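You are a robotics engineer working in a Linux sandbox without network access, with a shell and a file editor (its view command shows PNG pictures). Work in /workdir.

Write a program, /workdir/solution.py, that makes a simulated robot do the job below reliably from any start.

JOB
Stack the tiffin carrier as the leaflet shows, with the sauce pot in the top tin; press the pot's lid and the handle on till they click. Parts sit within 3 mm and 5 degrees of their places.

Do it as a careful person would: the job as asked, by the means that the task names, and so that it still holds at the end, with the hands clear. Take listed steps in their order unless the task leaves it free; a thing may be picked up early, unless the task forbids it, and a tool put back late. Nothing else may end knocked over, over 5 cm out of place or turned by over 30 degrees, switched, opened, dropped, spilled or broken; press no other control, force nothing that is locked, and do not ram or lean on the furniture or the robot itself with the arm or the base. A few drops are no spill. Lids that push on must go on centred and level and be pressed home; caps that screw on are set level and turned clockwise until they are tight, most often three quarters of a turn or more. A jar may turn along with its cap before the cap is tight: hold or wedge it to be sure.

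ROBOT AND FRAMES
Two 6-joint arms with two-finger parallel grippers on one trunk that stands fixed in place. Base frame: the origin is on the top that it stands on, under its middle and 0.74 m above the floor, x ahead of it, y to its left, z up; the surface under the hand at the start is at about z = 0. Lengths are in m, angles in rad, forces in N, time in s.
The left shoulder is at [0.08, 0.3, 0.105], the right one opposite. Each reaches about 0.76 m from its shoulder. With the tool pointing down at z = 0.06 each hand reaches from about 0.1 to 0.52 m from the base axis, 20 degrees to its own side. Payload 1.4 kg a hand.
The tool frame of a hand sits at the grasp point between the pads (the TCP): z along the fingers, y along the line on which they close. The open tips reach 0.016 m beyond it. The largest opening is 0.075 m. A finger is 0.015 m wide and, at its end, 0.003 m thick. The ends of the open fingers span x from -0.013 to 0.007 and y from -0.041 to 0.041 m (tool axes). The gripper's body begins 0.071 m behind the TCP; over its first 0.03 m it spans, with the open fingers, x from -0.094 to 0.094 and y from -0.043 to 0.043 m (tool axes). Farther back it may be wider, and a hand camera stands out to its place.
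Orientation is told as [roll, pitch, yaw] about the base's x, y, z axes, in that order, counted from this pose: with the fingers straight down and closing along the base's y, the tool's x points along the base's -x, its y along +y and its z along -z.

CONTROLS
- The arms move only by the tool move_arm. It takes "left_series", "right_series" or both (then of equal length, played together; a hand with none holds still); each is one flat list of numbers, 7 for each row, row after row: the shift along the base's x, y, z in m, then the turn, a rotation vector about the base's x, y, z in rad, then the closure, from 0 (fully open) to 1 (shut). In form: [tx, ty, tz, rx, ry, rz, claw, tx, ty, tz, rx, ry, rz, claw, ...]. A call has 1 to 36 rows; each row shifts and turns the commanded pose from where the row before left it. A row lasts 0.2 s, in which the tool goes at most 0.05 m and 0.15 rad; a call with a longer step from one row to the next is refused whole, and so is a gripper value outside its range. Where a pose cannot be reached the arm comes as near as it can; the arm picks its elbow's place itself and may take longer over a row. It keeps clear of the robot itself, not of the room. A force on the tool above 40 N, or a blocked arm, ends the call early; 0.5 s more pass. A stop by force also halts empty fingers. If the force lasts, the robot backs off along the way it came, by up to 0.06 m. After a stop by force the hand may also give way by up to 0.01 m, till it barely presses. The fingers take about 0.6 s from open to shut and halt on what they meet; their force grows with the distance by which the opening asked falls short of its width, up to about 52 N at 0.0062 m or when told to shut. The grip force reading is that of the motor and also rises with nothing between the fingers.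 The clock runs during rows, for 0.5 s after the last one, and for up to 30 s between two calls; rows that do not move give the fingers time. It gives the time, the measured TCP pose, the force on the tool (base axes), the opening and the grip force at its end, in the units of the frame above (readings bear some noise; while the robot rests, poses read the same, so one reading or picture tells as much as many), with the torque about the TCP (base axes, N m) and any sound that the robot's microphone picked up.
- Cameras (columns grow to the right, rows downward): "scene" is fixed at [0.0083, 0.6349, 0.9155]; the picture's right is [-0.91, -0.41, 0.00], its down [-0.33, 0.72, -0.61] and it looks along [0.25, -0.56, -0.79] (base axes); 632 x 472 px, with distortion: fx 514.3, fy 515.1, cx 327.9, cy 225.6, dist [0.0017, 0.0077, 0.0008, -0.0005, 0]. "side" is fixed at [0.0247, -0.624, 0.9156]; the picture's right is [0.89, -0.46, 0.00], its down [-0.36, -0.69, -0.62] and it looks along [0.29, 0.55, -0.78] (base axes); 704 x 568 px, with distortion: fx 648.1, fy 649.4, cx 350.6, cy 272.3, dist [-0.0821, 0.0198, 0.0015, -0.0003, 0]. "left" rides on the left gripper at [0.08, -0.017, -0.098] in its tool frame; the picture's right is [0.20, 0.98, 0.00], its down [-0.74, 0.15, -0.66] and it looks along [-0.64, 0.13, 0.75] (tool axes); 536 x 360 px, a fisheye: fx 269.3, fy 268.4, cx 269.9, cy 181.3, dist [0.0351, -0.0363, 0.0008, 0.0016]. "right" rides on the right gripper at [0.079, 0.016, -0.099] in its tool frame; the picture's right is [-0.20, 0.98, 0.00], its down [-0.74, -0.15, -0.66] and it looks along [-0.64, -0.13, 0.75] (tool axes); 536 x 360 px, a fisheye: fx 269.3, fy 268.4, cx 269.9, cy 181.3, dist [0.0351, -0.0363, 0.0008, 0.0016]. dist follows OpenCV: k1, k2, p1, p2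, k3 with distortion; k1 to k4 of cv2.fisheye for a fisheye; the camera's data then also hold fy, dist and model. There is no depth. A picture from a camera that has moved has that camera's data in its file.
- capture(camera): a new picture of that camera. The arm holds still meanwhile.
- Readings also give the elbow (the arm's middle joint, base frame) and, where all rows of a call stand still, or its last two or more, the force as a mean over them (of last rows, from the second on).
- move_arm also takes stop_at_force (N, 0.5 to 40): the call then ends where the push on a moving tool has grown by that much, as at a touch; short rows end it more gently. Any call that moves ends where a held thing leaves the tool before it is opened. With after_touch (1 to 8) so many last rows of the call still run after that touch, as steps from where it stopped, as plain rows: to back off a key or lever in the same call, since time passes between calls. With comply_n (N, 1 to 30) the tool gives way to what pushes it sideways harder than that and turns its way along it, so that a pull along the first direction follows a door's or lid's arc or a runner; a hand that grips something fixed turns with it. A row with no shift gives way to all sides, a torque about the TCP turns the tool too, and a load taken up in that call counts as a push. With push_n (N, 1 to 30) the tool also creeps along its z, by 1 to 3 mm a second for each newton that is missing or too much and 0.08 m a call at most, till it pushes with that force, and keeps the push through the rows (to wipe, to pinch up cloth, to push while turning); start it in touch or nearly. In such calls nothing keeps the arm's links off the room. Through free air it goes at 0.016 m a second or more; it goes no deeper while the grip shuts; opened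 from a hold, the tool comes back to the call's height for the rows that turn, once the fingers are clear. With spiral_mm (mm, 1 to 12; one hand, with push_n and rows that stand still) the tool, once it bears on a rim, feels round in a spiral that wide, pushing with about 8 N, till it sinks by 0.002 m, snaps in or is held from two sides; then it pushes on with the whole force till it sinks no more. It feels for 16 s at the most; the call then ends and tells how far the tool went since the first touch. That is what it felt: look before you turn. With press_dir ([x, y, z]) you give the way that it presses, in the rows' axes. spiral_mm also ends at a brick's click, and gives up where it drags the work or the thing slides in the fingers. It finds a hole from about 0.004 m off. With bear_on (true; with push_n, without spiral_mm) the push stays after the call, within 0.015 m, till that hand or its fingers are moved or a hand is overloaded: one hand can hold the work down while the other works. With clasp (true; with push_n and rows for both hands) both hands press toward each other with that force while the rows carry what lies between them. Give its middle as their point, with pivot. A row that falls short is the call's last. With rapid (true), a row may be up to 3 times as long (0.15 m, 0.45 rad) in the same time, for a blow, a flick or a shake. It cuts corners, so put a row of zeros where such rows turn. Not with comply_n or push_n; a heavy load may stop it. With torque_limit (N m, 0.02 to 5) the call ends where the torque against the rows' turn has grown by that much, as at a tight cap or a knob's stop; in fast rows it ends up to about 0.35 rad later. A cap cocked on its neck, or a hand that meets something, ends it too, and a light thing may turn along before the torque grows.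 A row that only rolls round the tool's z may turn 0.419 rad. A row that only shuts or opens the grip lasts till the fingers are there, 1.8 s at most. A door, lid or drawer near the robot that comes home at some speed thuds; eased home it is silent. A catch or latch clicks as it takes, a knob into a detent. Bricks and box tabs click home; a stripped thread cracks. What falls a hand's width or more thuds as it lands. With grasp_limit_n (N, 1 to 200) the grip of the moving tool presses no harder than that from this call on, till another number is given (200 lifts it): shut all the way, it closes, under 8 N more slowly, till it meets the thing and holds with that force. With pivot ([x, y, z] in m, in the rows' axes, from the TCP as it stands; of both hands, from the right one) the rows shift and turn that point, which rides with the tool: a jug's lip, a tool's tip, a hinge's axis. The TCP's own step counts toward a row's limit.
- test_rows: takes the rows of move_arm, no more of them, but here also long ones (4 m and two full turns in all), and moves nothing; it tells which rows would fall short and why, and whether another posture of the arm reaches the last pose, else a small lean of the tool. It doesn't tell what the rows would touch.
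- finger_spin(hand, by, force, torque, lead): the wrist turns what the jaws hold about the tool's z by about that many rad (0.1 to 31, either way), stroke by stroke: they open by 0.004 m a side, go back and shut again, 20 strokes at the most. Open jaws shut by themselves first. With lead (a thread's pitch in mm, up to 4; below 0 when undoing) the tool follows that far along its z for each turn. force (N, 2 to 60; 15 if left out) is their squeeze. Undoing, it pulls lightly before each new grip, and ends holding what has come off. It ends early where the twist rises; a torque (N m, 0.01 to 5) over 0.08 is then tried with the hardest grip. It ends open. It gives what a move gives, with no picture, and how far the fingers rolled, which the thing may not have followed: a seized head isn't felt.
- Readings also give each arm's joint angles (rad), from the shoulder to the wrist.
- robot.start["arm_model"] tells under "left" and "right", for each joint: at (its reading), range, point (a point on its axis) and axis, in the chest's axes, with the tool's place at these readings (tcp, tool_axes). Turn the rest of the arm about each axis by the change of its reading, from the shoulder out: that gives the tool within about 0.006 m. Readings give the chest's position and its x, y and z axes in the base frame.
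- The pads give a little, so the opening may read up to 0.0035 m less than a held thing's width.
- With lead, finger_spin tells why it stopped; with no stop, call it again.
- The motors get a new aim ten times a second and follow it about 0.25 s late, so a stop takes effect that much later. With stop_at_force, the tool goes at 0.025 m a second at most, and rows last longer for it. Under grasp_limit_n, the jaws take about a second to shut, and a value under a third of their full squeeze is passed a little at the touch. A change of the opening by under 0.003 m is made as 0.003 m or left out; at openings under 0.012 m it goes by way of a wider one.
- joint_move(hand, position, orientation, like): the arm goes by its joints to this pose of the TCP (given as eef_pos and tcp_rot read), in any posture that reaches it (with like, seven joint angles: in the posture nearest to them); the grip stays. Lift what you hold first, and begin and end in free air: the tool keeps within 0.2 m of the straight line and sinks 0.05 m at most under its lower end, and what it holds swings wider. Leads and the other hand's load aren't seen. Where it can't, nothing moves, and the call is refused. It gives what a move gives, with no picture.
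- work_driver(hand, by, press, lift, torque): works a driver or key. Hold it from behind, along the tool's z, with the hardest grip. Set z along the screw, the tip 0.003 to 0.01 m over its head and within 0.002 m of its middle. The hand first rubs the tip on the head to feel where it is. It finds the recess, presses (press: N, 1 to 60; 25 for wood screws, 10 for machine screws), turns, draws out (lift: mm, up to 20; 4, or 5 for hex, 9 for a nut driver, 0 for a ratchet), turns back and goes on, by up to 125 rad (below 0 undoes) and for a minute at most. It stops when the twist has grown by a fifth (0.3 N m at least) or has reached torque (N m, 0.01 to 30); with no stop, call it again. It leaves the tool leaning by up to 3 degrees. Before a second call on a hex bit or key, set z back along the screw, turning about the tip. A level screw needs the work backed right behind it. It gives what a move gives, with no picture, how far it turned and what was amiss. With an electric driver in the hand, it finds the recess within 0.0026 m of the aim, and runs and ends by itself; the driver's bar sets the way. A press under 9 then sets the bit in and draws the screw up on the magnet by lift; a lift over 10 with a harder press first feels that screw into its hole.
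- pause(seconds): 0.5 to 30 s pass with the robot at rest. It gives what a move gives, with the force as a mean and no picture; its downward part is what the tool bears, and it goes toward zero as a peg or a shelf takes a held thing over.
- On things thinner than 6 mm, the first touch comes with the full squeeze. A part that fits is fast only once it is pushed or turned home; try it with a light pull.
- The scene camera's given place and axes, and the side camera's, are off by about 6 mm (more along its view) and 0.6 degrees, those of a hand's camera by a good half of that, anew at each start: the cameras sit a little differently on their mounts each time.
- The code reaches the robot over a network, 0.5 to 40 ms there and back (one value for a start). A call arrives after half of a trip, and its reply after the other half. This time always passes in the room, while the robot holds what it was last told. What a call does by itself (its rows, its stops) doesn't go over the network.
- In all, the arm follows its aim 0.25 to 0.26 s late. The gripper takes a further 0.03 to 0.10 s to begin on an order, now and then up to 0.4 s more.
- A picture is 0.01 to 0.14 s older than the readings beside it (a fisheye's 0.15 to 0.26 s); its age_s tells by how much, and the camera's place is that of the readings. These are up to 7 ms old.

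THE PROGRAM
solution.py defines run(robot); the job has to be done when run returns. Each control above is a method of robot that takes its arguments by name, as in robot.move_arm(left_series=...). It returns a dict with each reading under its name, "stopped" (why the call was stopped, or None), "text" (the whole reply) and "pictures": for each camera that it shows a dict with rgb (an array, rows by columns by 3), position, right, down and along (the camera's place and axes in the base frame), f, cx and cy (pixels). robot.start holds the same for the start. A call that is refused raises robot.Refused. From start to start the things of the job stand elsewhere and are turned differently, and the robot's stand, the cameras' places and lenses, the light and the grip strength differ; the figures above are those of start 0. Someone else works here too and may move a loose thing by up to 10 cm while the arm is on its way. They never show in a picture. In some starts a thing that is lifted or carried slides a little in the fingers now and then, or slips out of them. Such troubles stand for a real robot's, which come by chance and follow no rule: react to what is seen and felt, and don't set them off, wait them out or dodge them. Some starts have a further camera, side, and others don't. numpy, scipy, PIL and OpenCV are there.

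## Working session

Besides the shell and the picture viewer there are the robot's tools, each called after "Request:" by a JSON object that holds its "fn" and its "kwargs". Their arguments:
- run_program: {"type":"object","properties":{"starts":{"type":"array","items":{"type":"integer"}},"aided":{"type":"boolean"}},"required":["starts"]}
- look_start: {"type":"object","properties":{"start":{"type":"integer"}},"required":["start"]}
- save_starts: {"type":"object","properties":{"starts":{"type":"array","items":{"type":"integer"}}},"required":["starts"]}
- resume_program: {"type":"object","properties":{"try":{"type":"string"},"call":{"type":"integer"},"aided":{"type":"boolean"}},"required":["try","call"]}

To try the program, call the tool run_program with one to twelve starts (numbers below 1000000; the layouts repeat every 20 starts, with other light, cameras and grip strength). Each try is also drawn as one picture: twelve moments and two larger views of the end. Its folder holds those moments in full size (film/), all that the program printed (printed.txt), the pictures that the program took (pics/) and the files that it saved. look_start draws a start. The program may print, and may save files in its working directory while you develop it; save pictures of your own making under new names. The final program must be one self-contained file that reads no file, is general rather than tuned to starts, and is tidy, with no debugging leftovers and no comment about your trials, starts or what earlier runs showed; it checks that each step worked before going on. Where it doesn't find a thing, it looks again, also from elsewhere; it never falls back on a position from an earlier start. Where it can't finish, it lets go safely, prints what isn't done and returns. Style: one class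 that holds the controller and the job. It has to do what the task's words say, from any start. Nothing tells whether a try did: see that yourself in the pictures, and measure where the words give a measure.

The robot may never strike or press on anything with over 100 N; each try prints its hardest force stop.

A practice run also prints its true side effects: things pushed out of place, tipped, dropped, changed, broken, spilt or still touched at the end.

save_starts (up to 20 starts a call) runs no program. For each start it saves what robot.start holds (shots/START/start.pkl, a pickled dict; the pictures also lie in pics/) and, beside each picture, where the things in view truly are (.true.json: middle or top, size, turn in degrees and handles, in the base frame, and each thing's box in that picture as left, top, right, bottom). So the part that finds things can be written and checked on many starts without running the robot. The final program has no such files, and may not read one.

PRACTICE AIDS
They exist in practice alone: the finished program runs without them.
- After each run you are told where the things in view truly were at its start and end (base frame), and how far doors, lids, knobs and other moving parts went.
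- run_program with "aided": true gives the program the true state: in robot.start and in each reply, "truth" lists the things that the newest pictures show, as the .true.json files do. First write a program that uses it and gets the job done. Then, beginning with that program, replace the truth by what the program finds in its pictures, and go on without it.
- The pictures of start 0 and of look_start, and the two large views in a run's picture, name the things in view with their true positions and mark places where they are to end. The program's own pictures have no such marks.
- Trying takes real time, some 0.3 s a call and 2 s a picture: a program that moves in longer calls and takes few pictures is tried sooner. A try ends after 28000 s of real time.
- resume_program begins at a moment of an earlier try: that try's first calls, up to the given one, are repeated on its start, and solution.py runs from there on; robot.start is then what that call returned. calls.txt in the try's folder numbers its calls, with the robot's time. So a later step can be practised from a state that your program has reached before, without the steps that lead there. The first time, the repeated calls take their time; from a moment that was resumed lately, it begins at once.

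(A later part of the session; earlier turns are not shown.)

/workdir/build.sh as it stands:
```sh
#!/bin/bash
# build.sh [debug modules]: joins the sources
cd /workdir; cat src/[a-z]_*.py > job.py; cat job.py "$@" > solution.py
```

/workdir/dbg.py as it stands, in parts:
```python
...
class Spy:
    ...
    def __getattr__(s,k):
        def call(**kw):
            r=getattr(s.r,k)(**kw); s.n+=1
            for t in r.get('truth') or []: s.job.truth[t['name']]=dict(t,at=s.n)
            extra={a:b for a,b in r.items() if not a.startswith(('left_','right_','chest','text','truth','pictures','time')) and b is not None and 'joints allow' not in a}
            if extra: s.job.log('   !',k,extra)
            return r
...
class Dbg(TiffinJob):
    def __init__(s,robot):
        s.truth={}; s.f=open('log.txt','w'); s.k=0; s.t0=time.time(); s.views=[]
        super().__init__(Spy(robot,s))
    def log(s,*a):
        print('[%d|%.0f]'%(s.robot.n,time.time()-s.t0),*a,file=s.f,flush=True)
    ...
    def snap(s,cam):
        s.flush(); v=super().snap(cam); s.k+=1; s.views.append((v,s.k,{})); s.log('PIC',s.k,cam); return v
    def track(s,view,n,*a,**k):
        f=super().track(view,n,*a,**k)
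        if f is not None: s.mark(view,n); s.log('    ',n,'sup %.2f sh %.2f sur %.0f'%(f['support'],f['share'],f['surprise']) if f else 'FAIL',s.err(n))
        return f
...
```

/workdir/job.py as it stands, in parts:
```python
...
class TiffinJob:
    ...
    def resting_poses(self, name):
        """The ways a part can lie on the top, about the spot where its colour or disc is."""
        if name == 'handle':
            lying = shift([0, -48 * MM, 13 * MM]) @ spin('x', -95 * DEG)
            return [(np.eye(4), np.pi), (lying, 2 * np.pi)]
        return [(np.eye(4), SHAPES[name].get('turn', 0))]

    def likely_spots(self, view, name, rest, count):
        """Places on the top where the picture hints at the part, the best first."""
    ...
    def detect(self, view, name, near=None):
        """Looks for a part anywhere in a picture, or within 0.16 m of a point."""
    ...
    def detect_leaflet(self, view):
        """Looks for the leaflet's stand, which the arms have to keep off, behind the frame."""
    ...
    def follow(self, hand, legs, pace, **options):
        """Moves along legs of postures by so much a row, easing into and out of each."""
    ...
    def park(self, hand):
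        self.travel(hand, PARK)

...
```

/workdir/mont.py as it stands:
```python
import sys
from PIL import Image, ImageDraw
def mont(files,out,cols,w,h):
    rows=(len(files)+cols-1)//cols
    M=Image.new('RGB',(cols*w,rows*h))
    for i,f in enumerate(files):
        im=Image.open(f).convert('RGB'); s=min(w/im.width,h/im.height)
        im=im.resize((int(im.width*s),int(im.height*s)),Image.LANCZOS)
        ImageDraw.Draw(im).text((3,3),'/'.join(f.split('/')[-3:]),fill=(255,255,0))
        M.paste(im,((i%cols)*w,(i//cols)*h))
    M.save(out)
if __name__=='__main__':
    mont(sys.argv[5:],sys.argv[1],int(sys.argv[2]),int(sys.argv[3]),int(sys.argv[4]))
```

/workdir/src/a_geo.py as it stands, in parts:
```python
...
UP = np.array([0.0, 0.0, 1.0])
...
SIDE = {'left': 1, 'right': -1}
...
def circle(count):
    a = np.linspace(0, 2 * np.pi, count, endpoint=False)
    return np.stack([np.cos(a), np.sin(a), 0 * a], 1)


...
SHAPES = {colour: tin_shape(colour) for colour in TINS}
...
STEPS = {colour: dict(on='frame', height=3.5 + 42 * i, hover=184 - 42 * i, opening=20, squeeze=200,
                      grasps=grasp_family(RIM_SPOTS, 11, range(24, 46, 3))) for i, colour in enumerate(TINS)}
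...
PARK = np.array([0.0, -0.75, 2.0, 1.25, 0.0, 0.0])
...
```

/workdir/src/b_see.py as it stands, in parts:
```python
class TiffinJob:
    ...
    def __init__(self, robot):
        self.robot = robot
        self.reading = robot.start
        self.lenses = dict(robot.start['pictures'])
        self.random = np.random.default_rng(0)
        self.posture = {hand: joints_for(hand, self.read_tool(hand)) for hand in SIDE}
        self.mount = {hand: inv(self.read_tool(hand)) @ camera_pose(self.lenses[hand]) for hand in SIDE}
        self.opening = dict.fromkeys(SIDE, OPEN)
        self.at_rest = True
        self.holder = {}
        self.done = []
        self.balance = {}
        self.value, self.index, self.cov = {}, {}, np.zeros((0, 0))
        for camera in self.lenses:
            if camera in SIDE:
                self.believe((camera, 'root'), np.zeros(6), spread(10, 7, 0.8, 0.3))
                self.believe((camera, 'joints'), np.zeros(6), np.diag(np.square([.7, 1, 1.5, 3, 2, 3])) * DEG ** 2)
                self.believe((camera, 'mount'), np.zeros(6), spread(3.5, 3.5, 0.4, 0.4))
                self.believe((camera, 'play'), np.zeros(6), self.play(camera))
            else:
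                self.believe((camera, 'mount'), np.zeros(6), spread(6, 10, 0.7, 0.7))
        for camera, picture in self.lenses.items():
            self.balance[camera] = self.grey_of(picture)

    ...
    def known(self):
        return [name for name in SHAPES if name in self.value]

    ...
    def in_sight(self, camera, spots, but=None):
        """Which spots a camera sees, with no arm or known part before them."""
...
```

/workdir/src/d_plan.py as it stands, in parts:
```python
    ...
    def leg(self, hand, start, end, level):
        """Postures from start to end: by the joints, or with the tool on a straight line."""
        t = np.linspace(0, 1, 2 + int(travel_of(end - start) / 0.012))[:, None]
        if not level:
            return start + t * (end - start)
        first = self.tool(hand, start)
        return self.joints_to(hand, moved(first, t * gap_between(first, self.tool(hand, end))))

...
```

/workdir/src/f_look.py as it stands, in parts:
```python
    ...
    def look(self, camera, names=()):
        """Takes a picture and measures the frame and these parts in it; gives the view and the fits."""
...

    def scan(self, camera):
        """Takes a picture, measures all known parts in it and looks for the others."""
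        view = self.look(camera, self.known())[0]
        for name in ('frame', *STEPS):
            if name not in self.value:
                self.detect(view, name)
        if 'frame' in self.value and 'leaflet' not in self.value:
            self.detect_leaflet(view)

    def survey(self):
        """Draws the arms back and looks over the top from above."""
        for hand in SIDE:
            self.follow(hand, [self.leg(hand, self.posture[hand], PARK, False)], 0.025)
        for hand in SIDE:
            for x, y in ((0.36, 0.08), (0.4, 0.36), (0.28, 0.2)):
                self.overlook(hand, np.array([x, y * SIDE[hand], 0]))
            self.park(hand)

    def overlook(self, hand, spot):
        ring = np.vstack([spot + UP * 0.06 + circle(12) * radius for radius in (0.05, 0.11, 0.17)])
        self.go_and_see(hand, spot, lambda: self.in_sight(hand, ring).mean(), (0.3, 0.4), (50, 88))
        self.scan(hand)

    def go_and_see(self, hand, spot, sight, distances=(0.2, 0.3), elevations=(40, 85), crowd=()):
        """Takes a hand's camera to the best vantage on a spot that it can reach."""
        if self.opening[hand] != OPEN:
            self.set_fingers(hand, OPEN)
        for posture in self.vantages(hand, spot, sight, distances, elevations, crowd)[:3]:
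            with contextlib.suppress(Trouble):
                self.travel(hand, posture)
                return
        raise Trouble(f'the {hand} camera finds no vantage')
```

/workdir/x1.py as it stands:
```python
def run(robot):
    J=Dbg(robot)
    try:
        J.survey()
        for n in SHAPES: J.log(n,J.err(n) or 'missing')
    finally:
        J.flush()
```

Request:
{"fn": "run_program", "kwargs": {"starts": [0,14], "aided": true}}

```text
start 0: the program ran to its end; ended at 92 s after 33 calls; force stops 0; side effects: none; picture: runs/007_start0/film.png
truly, at the start (base frame, m): green tiffin tin middle [0.45, -0.392, 0.031], turned 4.0 degrees; yellow tiffin tin middle [0.196, 0.04, 0.031], turned 124.0 degrees; blue tiffin tin middle [0.214, -0.206, 0.031], turned 107.0 degrees; pink tiffin tin middle [0.494, 0.386, 0.03], turned -26.0 degrees; white sauce pot middle [0.314, 0.426, 0.02], turned 136.0 degrees; cream tiffin cover middle [0.42, 0.165, 0.022], turned -90.0 degrees; red pot lid middle [0.405, -0.259, 0.016], turned 136.0 degrees; tiffin handle middle [0.403, -0.16, 0.037], turned 0.0 degrees; tiffin frame middle [0.355, 0.0, 0.113], turned -90.0 degrees; grey drying board middle [0.335, 0.0, 0.004], turned -90.0 degrees; tiffin carrier leaflet middle [0.587, 0.0, 0.133], turned -90.0 degrees; label feeder middle [0.271, -0.65, 0.038], turned -90.0 degrees; delivery label middle [0.245, -0.65, 0.075], turned -90.0 degrees
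truly, at the end (base frame, m): green tiffin tin middle [0.45, -0.392, 0.031], turned 4.0 degrees; yellow tiffin tin middle [0.196, 0.04, 0.031], turned 124.0 degrees; blue tiffin tin middle [0.214, -0.206, 0.031], turned 107.0 degrees; pink tiffin tin middle [0.494, 0.386, 0.03], turned -26.0 degrees; white sauce pot middle [0.314, 0.426, 0.02], turned 136.0 degrees; cream tiffin cover middle [0.42, 0.165, 0.022], turned -90.0 degrees; red pot lid middle [0.405, -0.259, 0.016], turned 136.0 degrees; tiffin handle middle [0.403, -0.16, 0.037], turned 0.0 degrees; tiffin frame middle [0.355, 0.0, 0.113], turned -90.0 degrees; delivery label middle [0.245, -0.65, 0.075], turned -90.0 degrees; grey drying board middle [0.335, 0.0, 0.004], turned -90.0 degrees; label feeder middle [0.271, -0.65, 0.038], turned -90.0 degrees; prawn dumpling pack middle [0.075, -0.665, 0.02], turned -87.0 degrees

start 14: the program ran to its end; ended at 101 s after 32 calls; force stops 0; side effects: none; picture: runs/007_start14/film.png
truly, at the start (base frame, m): green tiffin tin middle [0.505, -0.409, 0.031], turned 57.0 degrees; yellow tiffin tin middle [0.249, 0.218, 0.031], turned 44.0 degrees; blue tiffin tin middle [0.235, -0.11, 0.031], turned 49.0 degrees; pink tiffin tin middle [0.486, 0.332, 0.031], turned 126.0 degrees; white sauce pot middle [0.334, 0.389, 0.022], turned -172.0 degrees; cream tiffin cover middle [0.47, 0.165, 0.022], turned -90.0 degrees; red pot lid middle [0.351, -0.423, 0.015], turned -16.0 degrees; tiffin handle middle [0.413, -0.182, 0.019], turned -56.0 degrees; tiffin frame middle [0.405, 0.0, 0.113], turned -90.0 degrees; grey drying board middle [0.385, 0.0, 0.004], turned -90.0 degrees; label feeder middle [0.321, -0.65, 0.038],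 turned -90.0 degrees; delivery label middle [0.295, -0.65, 0.075], turned -90.0 degrees; tiffin carrier leaflet middle [0.637, 0.0, 0.133], turned -90.0 degrees
truly, at the end (base frame, m): green tiffin tin middle [0.505, -0.409, 0.031], turned 57.0 degrees; yellow tiffin tin middle [0.249, 0.218, 0.031], turned 44.0 degrees; blue tiffin tin middle [0.235, -0.11, 0.031], turned 49.0 degrees; pink tiffin tin middle [0.486, 0.332, 0.031], turned 126.0 degrees; white sauce pot middle [0.334, 0.389, 0.022], turned -172.0 degrees; cream tiffin cover middle [0.47, 0.165, 0.022], turned -90.0 degrees; red pot lid middle [0.351, -0.423, 0.015], turned -16.0 degrees; tiffin handle middle [0.413, -0.182, 0.019], turned -56.0 degrees; delivery label middle [0.295, -0.65, 0.075], turned -90.0 degrees; tiffin frame middle [0.405, 0.0, 0.113], turned -90.0 degrees; grey drying board middle [0.385, 0.0, 0.004], turned -90.0 degrees; label feeder middle [0.321, -0.65, 0.038], turned -90.0 degrees; prawn dumpling pack middle [0.125, -0.665, 0.02], turned -87.0 degrees
```

```bash
cd /workdir && cat runs/007_start0/log.txt runs/007_start14/log.txt; python3 mont.py v/a.png 3 640 430 runs/007_start0/o00*.jpg runs/007_start14/o00*.jpg
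```

```text
[8|11]    ! capture {'taken': ''}
[8|11] PIC 1 left
[8|13]      NEW pink sup 0.94 sh 0.44 e[-11.5 -17.5   0.3] y11.7 t11/10
[8|13]      NEW cover sup 0.98 sh 0.98 e[ -5.6 -13.4  -0.5] t1/0
[13|26]    ! capture {'taken': ''}
[13|26] PIC 2 left
[13|27]      pink sup 0.91 sh 0.79 sur 39 e[-9.   2.2  1.3] y0.1 t11/10
[13|27]      cover sup 0.97 sh 0.96 sur 1 e[-10.    1.3  -2.9] t1/0
[13|28]      NEW pot sup 0.81 sh 0.83 e[-6.   2.8 -0.1] t20/23
[16|34]    ! capture {'taken': ''}
[16|34] PIC 3 left
[16|34]      pink sup 0.88 sh 0.55 sur 3 e[-10.    1.6   1.3] y0.0 t11/10
[16|34]      pot sup 0.74 sh 0.52 sur 4 e[-2.2  4.3  0.3] t21/23
[16|34]      cover sup 0.97 sh 0.98 sur 6 e[-2.6  6.7 -3. ] t1/0
[22|44]    ! capture {'taken': ''}
[22|44] PIC 4 right
[22|45]      NEW frame sup 0.87 sh 0.72 e[-1.3  4.4 -0.5] y0.3 t0/0
[22|46]      NEW yellow sup 0.79 sh 0.65 e[-2.5  1.1 -1.5] y1.3 t0/0
[22|46]      NEW lid sup 0.90 sh 1.00 e[ 6.3  2.9 -2.8] t1/0
[27|54]    ! capture {'taken': ''}
[27|54] PIC 5 right
[27|54]      lid sup 0.91 sh 1.00 sur 6 e[ 0.4 -3.2 -4.4] t1/0
[27|55]      NEW green sup 0.77 sh 0.80 e[-3.6 -1.2  5.3] y-0.6 t1/0
[27|57]      NEW handle sup 0.87 sh 0.56 e[-3.  -0.3 -1.9] y0.2 t1/0
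[30|60]    ! capture {'taken': ''}
[30|60] PIC 6 right
[30|60]      frame sup 0.95 sh 0.31 sur 4 e[-4.1  0.5 -0.5] y-0.3 t0/0
[30|61]      green sup 0.74 sh 0.73 sur 1 e[-4.5  0.6  5.2] y-0.4 t1/0
[30|61]      handle sup 0.87 sh 0.83 sur 2 e[-5.2  0.3  2.8] y0.3 t1/0
[30|61]      lid sup 0.95 sh 1.00 sur 2 e[-0.4 -2.9 -4.1] t3/0
[33|65] green e[-4.  -1.8  5.3] y-0.4 t1/0
[33|65] yellow e[-5.7 -2.   1.1] y0.5 t1/0
[33|65] blue missing
[33|65] pink e[-2.6  5.9 -1.7] y0.2 t11/10
[33|65] handle e[-5.  -1.9  2.9] y0.3 t1/0
[33|65] frame e[-4.7 -0.7 -0.5] y0.1 t0/0
[33|65] leaflet missing
[33|65] pot e[-0.8  6.8 -0.6] t21/23
[33|65] lid e[-0.4 -2.9 -4.1] t3/0
[33|65] cover e[-2.6  6.7 -3. ] t1/0
[8|14]    ! capture {'taken': ''}
[8|14] PIC 1 left
[8|16]      NEW pot sup 0.93 sh 0.82 e[-0.1 -4.5 -1.3] t1/0
[8|16]      NEW lid sup 0.77 sh 1.00 e[-21.8   7.   -0.7] t19/19
[8|16]      NEW cover sup 0.96 sh 0.52 e[-6.1 -3.6 -0.8] t2/0
[8|18]      NEW handle sup 0.87 sh 0.83 e[ -5.7 -21.3 -20.9] y-0.9 t90/95
[14|31]    ! capture {'taken': ''}
[14|31] PIC 2 left
[14|31]      handle sup 0.84 sh 0.83 sur 3 e[  3.   -5.5 -10.2] y0.2 t93/95
[14|31]      pot sup 0.84 sh 0.72 sur 2 e[-2.8  3.6 -1.3] t1/0
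[14|32]      cover sup 0.97 sh 0.99 sur 1 e[-2.6  6.5 -0.6] t1/0
[14|35]      NEW pink sup 0.88 sh 0.80 e[-5.1  6.3  0.2] y1.2 t1/0
[17|40]    ! capture {'taken': ''}
[17|40] PIC 3 left
[17|40]      pink sup 0.87 sh 0.54 sur 5 e[-6.1  5.5 -0.1] y0.6 t1/0
[17|40]      pot sup 0.90 sh 0.81 sur 1 e[-5.5  3.9 -0.4] t1/0
[17|40]      cover sup 0.97 sh 0.98 sur 1 e[-5.2  3.9 -1.1] t1/0
[24|51]    ! capture {'taken': ''}
[24|51] PIC 4 right
[24|51]      pink sup 0.87 sh 0.84 sur 2 e[-7.7 -0.6  0.2] y0.1 t1/0
[24|52]      handle sup 0.76 sh 0.97 sur 6 e[-4.4  2.2 -1. ] y-0.2 t94/95
[24|52]      pot FAIL e[-5.5 -0.6 -0.7] t2/0
[24|52]      cover sup 0.93 sh 0.95 sur 6 e[-4.5  2.7 -0.7] t1/0
[24|53]      NEW frame sup 0.80 sh 0.97 e[-2.4  4.3 -0.5] y0.5 t0/0
[27|58]    ! capture {'taken': ''}
[27|58] PIC 5 right
[27|58]      frame sup 0.90 sh 0.33 sur 3 e[-1.4  5.1 -0.5] y0.5 t0/0
[27|58]      handle sup 0.81 sh 0.49 sur 2 e[-0.6  3.2 -1.1] y-0.1 t95/95
[27|58]      lid sup 0.95 sh 1.00 sur 1 e[-1.3 -3.1 -3.7] t18/19
[30|63]    ! capture {'taken': ''}
[30|63] PIC 6 right
[30|63]      frame sup 0.84 sh 0.51 sur 22 e[-2.3  1.7 -0.5] y0.2 t0/0
[30|63]      pink sup 0.74 sh 0.69 sur 5 e[-4.8  0.4 -0.4] y0.6 t0/0
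[30|64]      handle sup 0.82 sh 0.98 sur 52 e[0.2 3.2 2.1] y-0.5 t94/95
[30|64]      cover sup 0.94 sh 0.69 sur 5 e[-5.4  0.5  0. ] t0/0
[30|64]      NEW yellow sup 0.90 sh 0.41 e[-4.3  4.9 -0.6] y-2.7 t0/0
[30|65]      NEW leaflet sup 0.98 sh 0.60 e[-0.9  4.6  0.6] y0.2 t0/0 (old)
[32|69] green missing
[32|69] yellow e[-4.2  5.1 -0.6] y-2.8 t0/0
[32|69] blue missing
[32|69] pink e[-5.7 -0.5 -0. ] y0.6 t0/0
[32|69] handle e[-1.2  2.7  1.6] y-0.6 t94/95
[32|69] frame e[-3.9  1.3 -0.5] y0.2 t0/0
[32|69] leaflet e[-0.9  4.6  0.6] y0.2 t0/0 (old)
[32|69] pot e[-5.  -1.2 -1.7] t2/0
[32|69] lid e[-2.6 -4.6 -3.1] t17/19
[32|69] cover e[-5.3  0.3  0. ] t0/0
```

View /workdir/v/a.png

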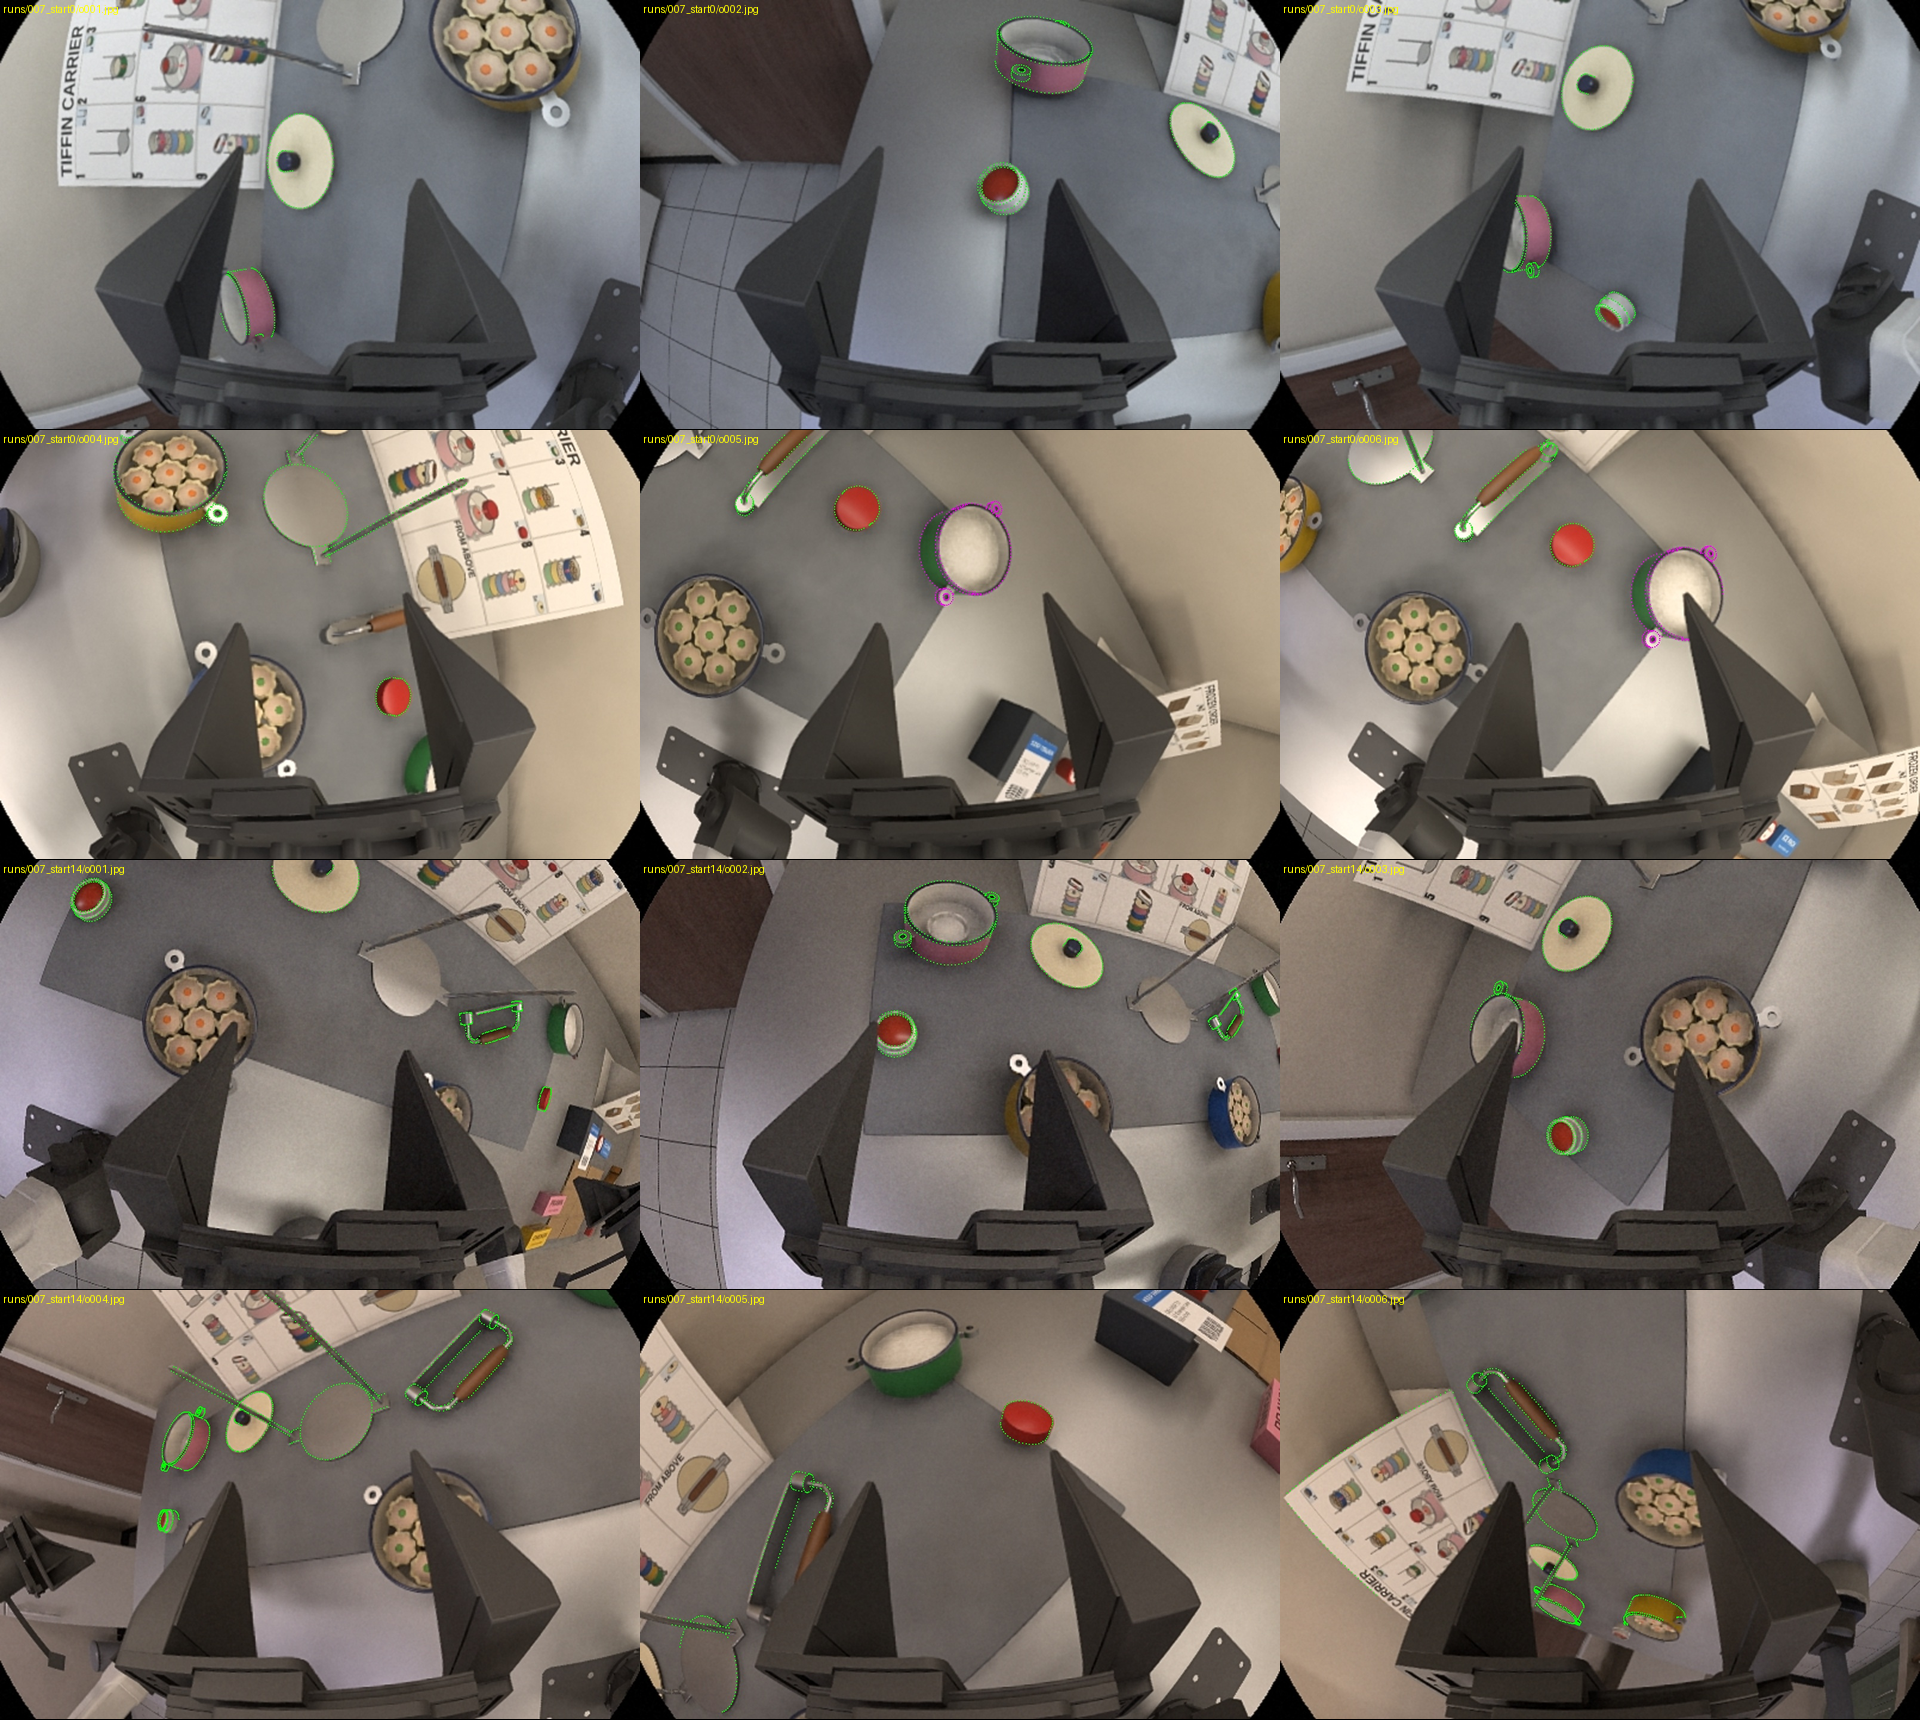

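```bash
cd /workdir && ls runs/007_start14/pics | head -20; python3 - <<'E'
s=open('dbg.py').read()
s=s.replace("and 'joints allow' not in a}","and 'joints allow' not in a and a!='taken'}")
s=s.replace("s.log('PIC',s.k,cam); return v","""s.log('PIC',s.k,cam)
        pickle.dump(dict(cam=cam,png=cv2.imencode('.png',v['rgb'])[1],pic={k:x for k,x in v.items() if k not in('rgb','channels','maps','chroma','slopes')},truth=s.truth,
            state={k:getattr(s,k) for k in ('value','index','cov','holder','posture','opening')},reading={k:x for k,x in s.reading.items() if k not in ('pictures','truth')}),open('s%03d.pkl'%s.k,'wb'))
        return v""")
s=s.replace("        super().__init__(Spy(robot,s))\n","        super().__init__(Spy(robot,s)); pickle.dump(robot.start,open('start.pkl','wb'))\n")
open('dbg.py','w').write(s)
s=open('src/f_look.py').read()
old=s[s.index("    def scan("):s.index("    def go_and_see")]
new='''    def scan(self, camera):
        """Takes a picture, measures all known parts in it and looks for the others."""
        view = self.look(camera, self.known())[0]
        for name in ('frame', *STEPS):
            if name not in self.value and not (camera in SIDE and self.detect(view, name)):
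                self.hints[name] += [spot for rest, _ in self.resting_poses(name)[:1]
                                     for spot in self.likely_spots(view, name, rest, 2)]
        if 'frame' in self.value and 'leaflet' not in self.value:
            self.detect_leaflet(view)

    def survey(self):
        """Draws the arms back and finds all the parts."""
        for hand in SIDE:
            self.follow(hand, [self.leg(hand, self.posture[hand], PARK, False)], 0.025)
        for camera in self.lenses:
            if camera not in SIDE:
                self.scan(camera)
        for hand in SIDE:
            for x, y in ((0.4, 0.05), (0.42, 0.36), (0.24, 0.1), (0.38, 0.25)):
                self.overlook(hand, np.array([x, y * SIDE[hand], 0]))
            self.park(hand)

    def overlook(self, hand, spot):
        ring = np.vstack([spot + UP * 0.04 + circle(12) * radius for radius in (0.05, 0.1, 0.15)])
        self.go_and_see(hand, spot, lambda: self.in_sight(hand, ring).mean(), (0.26, 0.38), (40, 62))
        self.scan(hand)

'''
s=s.replace(old,new); open('src/f_look.py','w').write(s)
s=open('src/b_see.py').read()
s=s.replace("        self.done = []\n","        self.hints = {name: [] for name in SHAPES}\n        self.done = []\n"); open('src/b_see.py','w').write(s)
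E
./build.sh dbg.py x1.py
```

```text
000_left.json
000_left.png
000_right.json
000_right.png
000_scene.json
000_scene.png
000_side.json
000_side.png
011_left.json
011_left.png
019_left.json
019_left.png
023_left.json
023_left.png
032_right.json
032_right.png
036_right.json
036_right.png
040_right.json
040_right.png
```

Request:
{"fn": "run_program", "kwargs": {"starts": [14,23,46,68,90,113,136,159], "aided": true}}

```text
start 14: the program did not end by itself; ended at 28 s after 12 calls; force stops 0; side effects: none; picture: runs/008_start14/film.png
truly, at the start (base frame, m): green tiffin tin middle [0.505, -0.409, 0.031], turned 57.0 degrees; yellow tiffin tin middle [0.249, 0.218, 0.031], turned 44.0 degrees; blue tiffin tin middle [0.235, -0.11, 0.031], turned 49.0 degrees; pink tiffin tin middle [0.486, 0.332, 0.031], turned 126.0 degrees; white sauce pot middle [0.334, 0.389, 0.022], turned -172.0 degrees; cream tiffin cover middle [0.47, 0.165, 0.022], turned -90.0 degrees; red pot lid middle [0.351, -0.423, 0.015], turned -16.0 degrees; tiffin handle middle [0.413, -0.182, 0.019], turned -56.0 degrees; tiffin frame middle [0.405, 0.0, 0.113], turned -90.0 degrees; grey drying board middle [0.385, 0.0, 0.004], turned -90.0 degrees; label feeder middle [0.321, -0.65, 0.038], turned -90.0 degrees; delivery label middle [0.295, -0.65, 0.075], turned -90.0 degrees; tiffin carrier leaflet middle [0.637, 0.0, 0.133], turned -90.0 degrees
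truly, at the end (base frame, m): green tiffin tin middle [0.505, -0.409, 0.031], turned 57.0 degrees; yellow tiffin tin middle [0.249, 0.218, 0.031], turned 44.0 degrees; blue tiffin tin middle [0.235, -0.11, 0.031], turned 49.0 degrees; pink tiffin tin middle [0.486, 0.332, 0.031], turned 126.0 degrees; white sauce pot middle [0.334, 0.389, 0.022], turned -172.0 degrees; cream tiffin cover middle [0.47, 0.165, 0.022], turned -90.0 degrees; red pot lid middle [0.351, -0.423, 0.015], turned -16.0 degrees; tiffin handle middle [0.413, -0.182, 0.019], turned -56.0 degrees; grey drying board middle [0.385, 0.0, 0.004], turned -90.0 degrees; tiffin frame middle [0.405, 0.0, 0.113], turned -90.0 degrees; delivery label middle [0.295, -0.65, 0.075], turned -90.0 degrees; label feeder middle [0.321, -0.65, 0.038], turned -90.0 degrees; prawn dumpling pack middle [0.125, -0.665, 0.02], turned -87.0 degrees; tiffin carrier leaflet middle [0.637, 0.0, 0.133], turned -90.0 degrees

start 23: the program ran to its end; ended at 134 s after 42 calls; force stops 0; side effects: none; picture: runs/008_start23/film.png
truly, at the start (base frame, m): green tiffin tin middle [0.505, -0.291, 0.031], turned -145.0 degrees; yellow tiffin tin middle [0.213, 0.218, 0.029], turned 76.0 degrees; blue tiffin tin middle [0.235, 0.016, 0.031], turned 176.0 degrees; pink tiffin tin middle [0.449, 0.455, 0.031], turned 29.0 degrees; white sauce pot middle [0.312, 0.352, 0.022], turned 28.0 degrees; cream tiffin cover middle [0.47, 0.265, 0.022], turned -90.0 degrees; red pot lid middle [0.338, -0.248, 0.016], turned -47.0 degrees; tiffin handle middle [0.432, -0.053, 0.019], turned -126.0 degrees; tiffin frame middle [0.405, 0.1, 0.113], turned -90.0 degrees; grey drying board middle [0.385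, 0.1, 0.004], turned -90.0 degrees; label feeder middle [0.321, -0.55, 0.038], turned -90.0 degrees; delivery label middle [0.295, -0.55, 0.075], turned -90.0 degrees; tiffin carrier leaflet middle [0.637, 0.1, 0.133], turned -90.0 degrees; prawn dumpling pack middle [0.125, -0.565, 0.02], turned -87.0 degrees
truly, at the end (base frame, m): green tiffin tin middle [0.505, -0.291, 0.031], turned -145.0 degrees; yellow tiffin tin middle [0.213, 0.218, 0.029], turned 76.0 degrees; blue tiffin tin middle [0.235, 0.016, 0.031], turned 176.0 degrees; pink tiffin tin middle [0.449, 0.455, 0.031], turned 29.0 degrees; white sauce pot middle [0.312, 0.352, 0.022], turned 28.0 degrees; cream tiffin cover middle [0.47, 0.265, 0.022], turned -90.0 degrees; red pot lid middle [0.338, -0.248, 0.016], turned -47.0 degrees; tiffin handle middle [0.432, -0.053, 0.019], turned -126.0 degrees; delivery label middle [0.295, -0.55, 0.075], turned -90.0 degrees; label feeder middle [0.321, -0.55, 0.038], turned -90.0 degrees; tiffin frame middle [0.405, 0.1, 0.113], turned -90.0 degrees; grey drying board middle [0.385, 0.1, 0.004], turned -90.0 degrees; prawn dumpling pack middle [0.125, -0.565, 0.02], turned -87.0 degrees; chicken dumpling pack middle [0.025, -0.565, 0.02], turned -87.0 degrees

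start 46: the program crashed; ended at 89 s after 22 calls; force stops 0; side effects: none; picture: runs/008_start46/film.png
truly, at the start (base frame, m): green tiffin tin middle [0.555, -0.246, 0.029], turned 86.0 degrees; yellow tiffin tin middle [0.233, 0.283, 0.031], turned -175.0 degrees; blue tiffin tin middle [0.215, -0.006, 0.029], turned 86.0 degrees; pink tiffin tin middle [0.473, 0.508, 0.031], turned 179.0 degrees; white sauce pot middle [0.494, 0.374, 0.022], turned 140.0 degrees; cream tiffin cover middle [0.47, 0.265, 0.022], turned -90.0 degrees; red pot lid middle [0.402, -0.235, 0.016], turned -58.0 degrees; tiffin handle middle [0.403, -0.108, 0.019], turned -72.0 degrees; tiffin frame middle [0.405, 0.1, 0.113], turned -90.0 degrees; grey drying board middle [0.385, 0.1, 0.004], turned -90.0 degrees; label feeder middle [0.321, -0.55, 0.038], turned -90.0 degrees; delivery label middle [0.295, -0.55, 0.075], turned -90.0 degrees; tiffin carrier leaflet middle [0.637, 0.1, 0.133], turned -90.0 degrees; prawn dumpling pack middle [0.125, -0.565, 0.02], turned -87.0 degrees
truly, at the end (base frame, m): green tiffin tin middle [0.555, -0.246, 0.029], turned 86.0 degrees; yellow tiffin tin middle [0.233, 0.283, 0.031], turned -175.0 degrees; blue tiffin tin middle [0.215, -0.006, 0.029], turned 86.0 degrees; pink tiffin tin middle [0.473, 0.508, 0.031], turned 179.0 degrees; white sauce pot middle [0.494, 0.374, 0.022], turned 140.0 degrees; cream tiffin cover middle [0.47, 0.265, 0.022], turned -90.0 degrees; red pot lid middle [0.402, -0.235, 0.016], turned -58.0 degrees; tiffin handle middle [0.403, -0.108, 0.019], turned -72.0 degrees; tiffin frame middle [0.405, 0.1, 0.113], turned -90.0 degrees; grey drying board middle [0.385, 0.1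, 0.004], turned -90.0 degrees; delivery label middle [0.295, -0.55, 0.075], turned -90.0 degrees; label feeder middle [0.321, -0.55, 0.038], turned -90.0 degrees; prawn dumpling pack middle [0.125, -0.565, 0.02], turned -87.0 degrees; chicken dumpling pack middle [0.025, -0.565, 0.02], turned -87.0 degrees; tiffin carrier leaflet middle [0.637, 0.1, 0.133], turned -90.0 degrees
Traceback (most recent call last):
  File "solution.py", line 1299, in run
    J.survey()
    ~~~~~~~~^^
  File "solution.py", line 1227, in survey
    self.park(hand)
    ~~~~~~~~~^^^^^^
  File "solution.py", line 1194, in park
    self.travel(hand, PARK)
    ~~~~~~~~~~~^^^^^^^^^^^^
  File "solution.py", line 1166, in travel
    self.follow(hand, self.route(hand, goal, loaded), 0.016 if loaded else 0.025)
                      ~~~~~~~~~~^^^^^^^^^^^^^^^^^^^^
  File "solution.py", line 1033, in route
    raise Trouble(f'the {hand} arm finds no clear way')
<run_path>.Trouble: the left arm finds no clear way

start 68: the program ran to its end; ended at 149 s after 41 calls; force stops 0; side effects: none; picture: runs/008_start68/film.png
truly, at the start (base frame, m): green tiffin tin middle [0.452, -0.335, 0.031], turned 88.0 degrees; yellow tiffin tin middle [0.205, 0.19, 0.031], turned 97.0 degrees; blue tiffin tin middle [0.219, -0.094, 0.031], turned 81.0 degrees; pink tiffin tin middle [0.439, 0.459, 0.031], turned -119.0 degrees; white sauce pot middle [0.263, 0.428, 0.022], turned -141.0 degrees; cream tiffin cover middle [0.42, 0.215, 0.022], turned -90.0 degrees; red pot lid middle [0.281, -0.341, 0.016], turned -54.0 degrees; tiffin handle middle [0.395, -0.161, 0.019], turned -80.0 degrees; tiffin frame middle [0.355, 0.05, 0.113], turned -90.0 degrees; grey drying board middle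 [0.335, 0.05, 0.004], turned -90.0 degrees; tiffin carrier leaflet middle [0.587, 0.05, 0.133], turned -90.0 degrees; label feeder middle [0.271, -0.6, 0.038], turned -90.0 degrees; delivery label middle [0.245, -0.6, 0.075], turned -90.0 degrees
truly, at the end (base frame, m): green tiffin tin middle [0.452, -0.335, 0.031], turned 88.0 degrees; yellow tiffin tin middle [0.205, 0.19, 0.031], turned 97.0 degrees; blue tiffin tin middle [0.219, -0.094, 0.031], turned 81.0 degrees; pink tiffin tin middle [0.439, 0.459, 0.031], turned -119.0 degrees; white sauce pot middle [0.263, 0.428, 0.022], turned -141.0 degrees; cream tiffin cover middle [0.42, 0.215, 0.022], turned -90.0 degrees; red pot lid middle [0.281, -0.341, 0.016], turned -54.0 degrees; tiffin handle middle [0.395, -0.161, 0.019], turned -80.0 degrees; delivery label middle [0.245, -0.6, 0.075], turned -90.0 degrees; tiffin frame middle [0.355, 0.05, 0.113], turned -90.0 degrees; label feeder middle [0.271, -0.6, 0.038], turned -90.0 degrees; grey drying board middle [0.335, 0.05, 0.004], turned -90.0 degrees; prawn dumpling pack middle [0.075, -0.615, 0.02], turned -87.0 degrees; chicken dumpling pack middle [-0.025, -0.615, 0.02], turned -87.0 degrees

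start 90: the program ran to its end; ended at 152 s after 41 calls; force stops 0; side effects: none; picture: runs/008_start90/film.png
truly, at the start (base frame, m): green tiffin tin middle [0.442, -0.238, 0.031], turned 93.0 degrees; yellow tiffin tin middle [0.267, 0.267, 0.031], turned -23.0 degrees; blue tiffin tin middle [0.225, -0.151, 0.03], turned 24.0 degrees; pink tiffin tin middle [0.499, 0.452, 0.031], turned -123.0 degrees; white sauce pot middle [0.335, 0.4, 0.022], turned -90.0 degrees; cream tiffin cover middle [0.451, 0.261, 0.022], turned 91.0 degrees; red pot lid middle [0.553, -0.212, 0.013], turned -41.0 degrees; tiffin handle middle [0.453, -0.11, 0.037], turned 0.0 degrees; tiffin frame middle [0.405, 0.05, 0.113], turned -90.0 degrees; grey drying board middle [0.385, 0.05, 0.004], turned -90.0 degrees; label feeder middle [0.321, -0.6, 0.038], turned -90.0 degrees; delivery label middle [0.295, -0.6, 0.075], turned -90.0 degrees; tiffin carrier leaflet middle [0.637, 0.05, 0.133], turned -90.0 degrees; prawn dumpling pack middle [0.125, -0.615, 0.02], turned -87.0 degrees
truly, at the end (base frame, m): green tiffin tin middle [0.442, -0.238, 0.031], turned 93.0 degrees; yellow tiffin tin middle [0.267, 0.267, 0.031], turned -23.0 degrees; blue tiffin tin middle [0.225, -0.151, 0.03], turned 24.0 degrees; pink tiffin tin middle [0.499, 0.452, 0.031], turned -123.0 degrees; white sauce pot middle [0.335, 0.4, 0.022], turned -90.0 degrees; cream tiffin cover middle [0.451, 0.261, 0.022], turned 91.0 degrees; red pot lid middle [0.553, -0.212, 0.013], turned -41.0 degrees; tiffin handle middle [0.453, -0.11, 0.037], turned 0.0 degrees; delivery label middle [0.295, -0.6, 0.075], turned -90.0 degrees; tiffin frame middle [0.405, 0.05, 0.113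], turned -90.0 degrees; label feeder middle [0.321, -0.6, 0.038], turned -90.0 degrees; grey drying board middle [0.385, 0.05, 0.004], turned -90.0 degrees; prawn dumpling pack middle [0.125, -0.615, 0.02], turned -87.0 degrees; chicken dumpling pack middle [0.025, -0.615, 0.02], turned -87.0 degrees

start 113: the program ran to its end; ended at 202 s after 50 calls; force stops 0; side effects: none; picture: runs/008_start113/film.png
truly, at the start (base frame, m): green tiffin tin middle [0.528, -0.313, 0.031], turned -141.0 degrees; yellow tiffin tin middle [0.254, 0.253, 0.031], turned 31.0 degrees; blue tiffin tin middle [0.239, -0.031, 0.031], turned 46.0 degrees; pink tiffin tin middle [0.532, 0.441, 0.031], turned 85.0 degrees; white sauce pot middle [0.351, 0.482, 0.019], turned 78.0 degrees; cream tiffin cover middle [0.457, 0.215, 0.022], turned 1.0 degrees; red pot lid middle [0.341, -0.341, 0.016], turned -166.0 degrees; tiffin handle middle [0.453, -0.11, 0.037], turned 0.0 degrees; tiffin frame middle [0.405, 0.05, 0.113], turned -90.0 degrees; grey drying board middle [0.385, 0.05, 0.004], turned -90.0 degrees; label feeder middle [0.321, -0.6, 0.038], turned -90.0 degrees; delivery label middle [0.295, -0.6, 0.075], turned -90.0 degrees; tiffin carrier leaflet middle [0.637, 0.05, 0.133], turned -90.0 degrees; prawn dumpling pack middle [0.125, -0.615, 0.02], turned -87.0 degrees
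truly, at the end (base frame, m): green tiffin tin middle [0.528, -0.313, 0.031], turned -141.0 degrees; yellow tiffin tin middle [0.254, 0.253, 0.031], turned 31.0 degrees; blue tiffin tin middle [0.239, -0.031, 0.031], turned 46.0 degrees; pink tiffin tin middle [0.532, 0.441, 0.031], turned 85.0 degrees; white sauce pot middle [0.351, 0.482, 0.019], turned 78.0 degrees; cream tiffin cover middle [0.457, 0.215, 0.022], turned 1.0 degrees; red pot lid middle [0.341, -0.341, 0.016], turned -166.0 degrees; tiffin handle middle [0.453, -0.11, 0.037], turned 0.0 degrees; delivery label middle [0.295, -0.6, 0.075], turned -90.0 degrees; label feeder middle [0.321, -0.6, 0.038], turned -90.0 degrees; tiffin frame middle [0.405, 0.05, 0.113], turned -90.0 degrees; grey drying board middle [0.385, 0.05, 0.004], turned -90.0 degrees; prawn dumpling pack middle [0.125, -0.615, 0.02], turned -87.0 degrees; chicken dumpling pack middle [0.025, -0.615, 0.02], turned -87.0 degrees

start 136: the program ran to its end; ended at 150 s after 39 calls; force stops 0; side effects: none; picture: runs/008_start136/film.png
truly, at the start (base frame, m): green tiffin tin middle [0.531, -0.345, 0.031], turned -146.0 degrees; yellow tiffin tin middle [0.222, 0.219, 0.03], turned -39.0 degrees; blue tiffin tin middle [0.222, -0.036, 0.03], turned 159.0 degrees; pink tiffin tin middle [0.538, 0.327, 0.031], turned -36.0 degrees; white sauce pot middle [0.359, 0.358, 0.022], turned 29.0 degrees; cream tiffin cover middle [0.47, 0.165, 0.022], turned -90.0 degrees; red pot lid middle [0.378, -0.276, 0.016], turned -164.0 degrees; tiffin handle middle [0.5, -0.085, 0.019], turned 93.0 degrees; tiffin frame middle [0.405, 0.0, 0.113], turned -90.0 degrees; grey drying board middle [0.385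, 0.0, 0.004], turned -90.0 degrees; label feeder middle [0.321, -0.65, 0.038], turned -90.0 degrees; delivery label middle [0.295, -0.65, 0.075], turned -90.0 degrees; tiffin carrier leaflet middle [0.637, 0.0, 0.133], turned -90.0 degrees
truly, at the end (base frame, m): green tiffin tin middle [0.531, -0.345, 0.031], turned -146.0 degrees; yellow tiffin tin middle [0.222, 0.219, 0.03], turned -39.0 degrees; blue tiffin tin middle [0.222, -0.036, 0.03], turned 159.0 degrees; pink tiffin tin middle [0.538, 0.327, 0.031], turned -36.0 degrees; white sauce pot middle [0.359, 0.358, 0.022], turned 29.0 degrees; cream tiffin cover middle [0.47, 0.165, 0.022], turned -90.0 degrees; red pot lid middle [0.378, -0.276, 0.016], turned -164.0 degrees; tiffin handle middle [0.5, -0.085, 0.019], turned 93.0 degrees; delivery label middle [0.295, -0.65, 0.075], turned -90.0 degrees; tiffin frame middle [0.405, 0.0, 0.113], turned -90.0 degrees; grey drying board middle [0.385, 0.0, 0.004], turned -90.0 degrees; label feeder middle [0.321, -0.65, 0.038], turned -90.0 degrees; prawn dumpling pack middle [0.125, -0.665, 0.02], turned -87.0 degrees

start 159: the program ran to its end; ended at 174 s after 42 calls; force stops 0; side effects: none; picture: runs/008_start159/film.png
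truly, at the start (base frame, m): green tiffin tin middle [0.507, -0.254, 0.031], turned -4.0 degrees; yellow tiffin tin middle [0.219, 0.296, 0.029], turned 157.0 degrees; blue tiffin tin middle [0.212, -0.039, 0.028], turned 94.0 degrees; pink tiffin tin middle [0.478, 0.494, 0.031], turned 142.0 degrees; white sauce pot middle [0.331, 0.482, 0.022], turned 141.0 degrees; cream tiffin cover middle [0.47, 0.265, 0.022], turned -90.0 degrees; red pot lid middle [0.342, -0.314, 0.016], turned -3.0 degrees; tiffin handle middle [0.423, -0.088, 0.019], turned 111.0 degrees; tiffin frame middle [0.405, 0.1, 0.113], turned -90.0 degrees; grey drying board middle [0.385, 0.1, 0.004], turned -90.0 degrees; label feeder middle [0.321, -0.55, 0.038], turned -90.0 degrees; delivery label middle [0.295, -0.55, 0.075], turned -90.0 degrees; tiffin carrier leaflet middle [0.637, 0.1, 0.133], turned -90.0 degrees; prawn dumpling pack middle [0.125, -0.565, 0.02], turned -87.0 degrees; idler roller middle [0.395, 0.392, -0.315], turned 0.0 degrees; drive roller middle [0.465, 0.381, -0.315], turned 0.0 degrees
truly, at the end (base frame, m): green tiffin tin middle [0.507, -0.254, 0.031], turned -4.0 degrees; yellow tiffin tin middle [0.219, 0.296, 0.029], turned 157.0 degrees; blue tiffin tin middle [0.212, -0.039, 0.028], turned 94.0 degrees; pink tiffin tin middle [0.478, 0.494, 0.031], turned 142.0 degrees; white sauce pot middle [0.331, 0.482, 0.022], turned 141.0 degrees; cream tiffin cover middle [0.47, 0.265, 0.022], turned -90.0 degrees; red pot lid middle [0.342, -0.314, 0.016], turned -3.0 degrees; tiffin handle middle [0.423, -0.088, 0.019], turned 111.0 degrees; delivery label middle [0.295, -0.55, 0.075], turned -90.0 degrees; label feeder middle [0.321, -0.55, 0.038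], turned -90.0 degrees; tiffin frame middle [0.405, 0.1, 0.113], turned -90.0 degrees; grey drying board middle [0.385, 0.1, 0.004], turned -90.0 degrees; prawn dumpling pack middle [0.125, -0.565, 0.02], turned -87.0 degrees; chicken dumpling pack middle [0.025, -0.565, 0.02], turned -87.0 degrees
```

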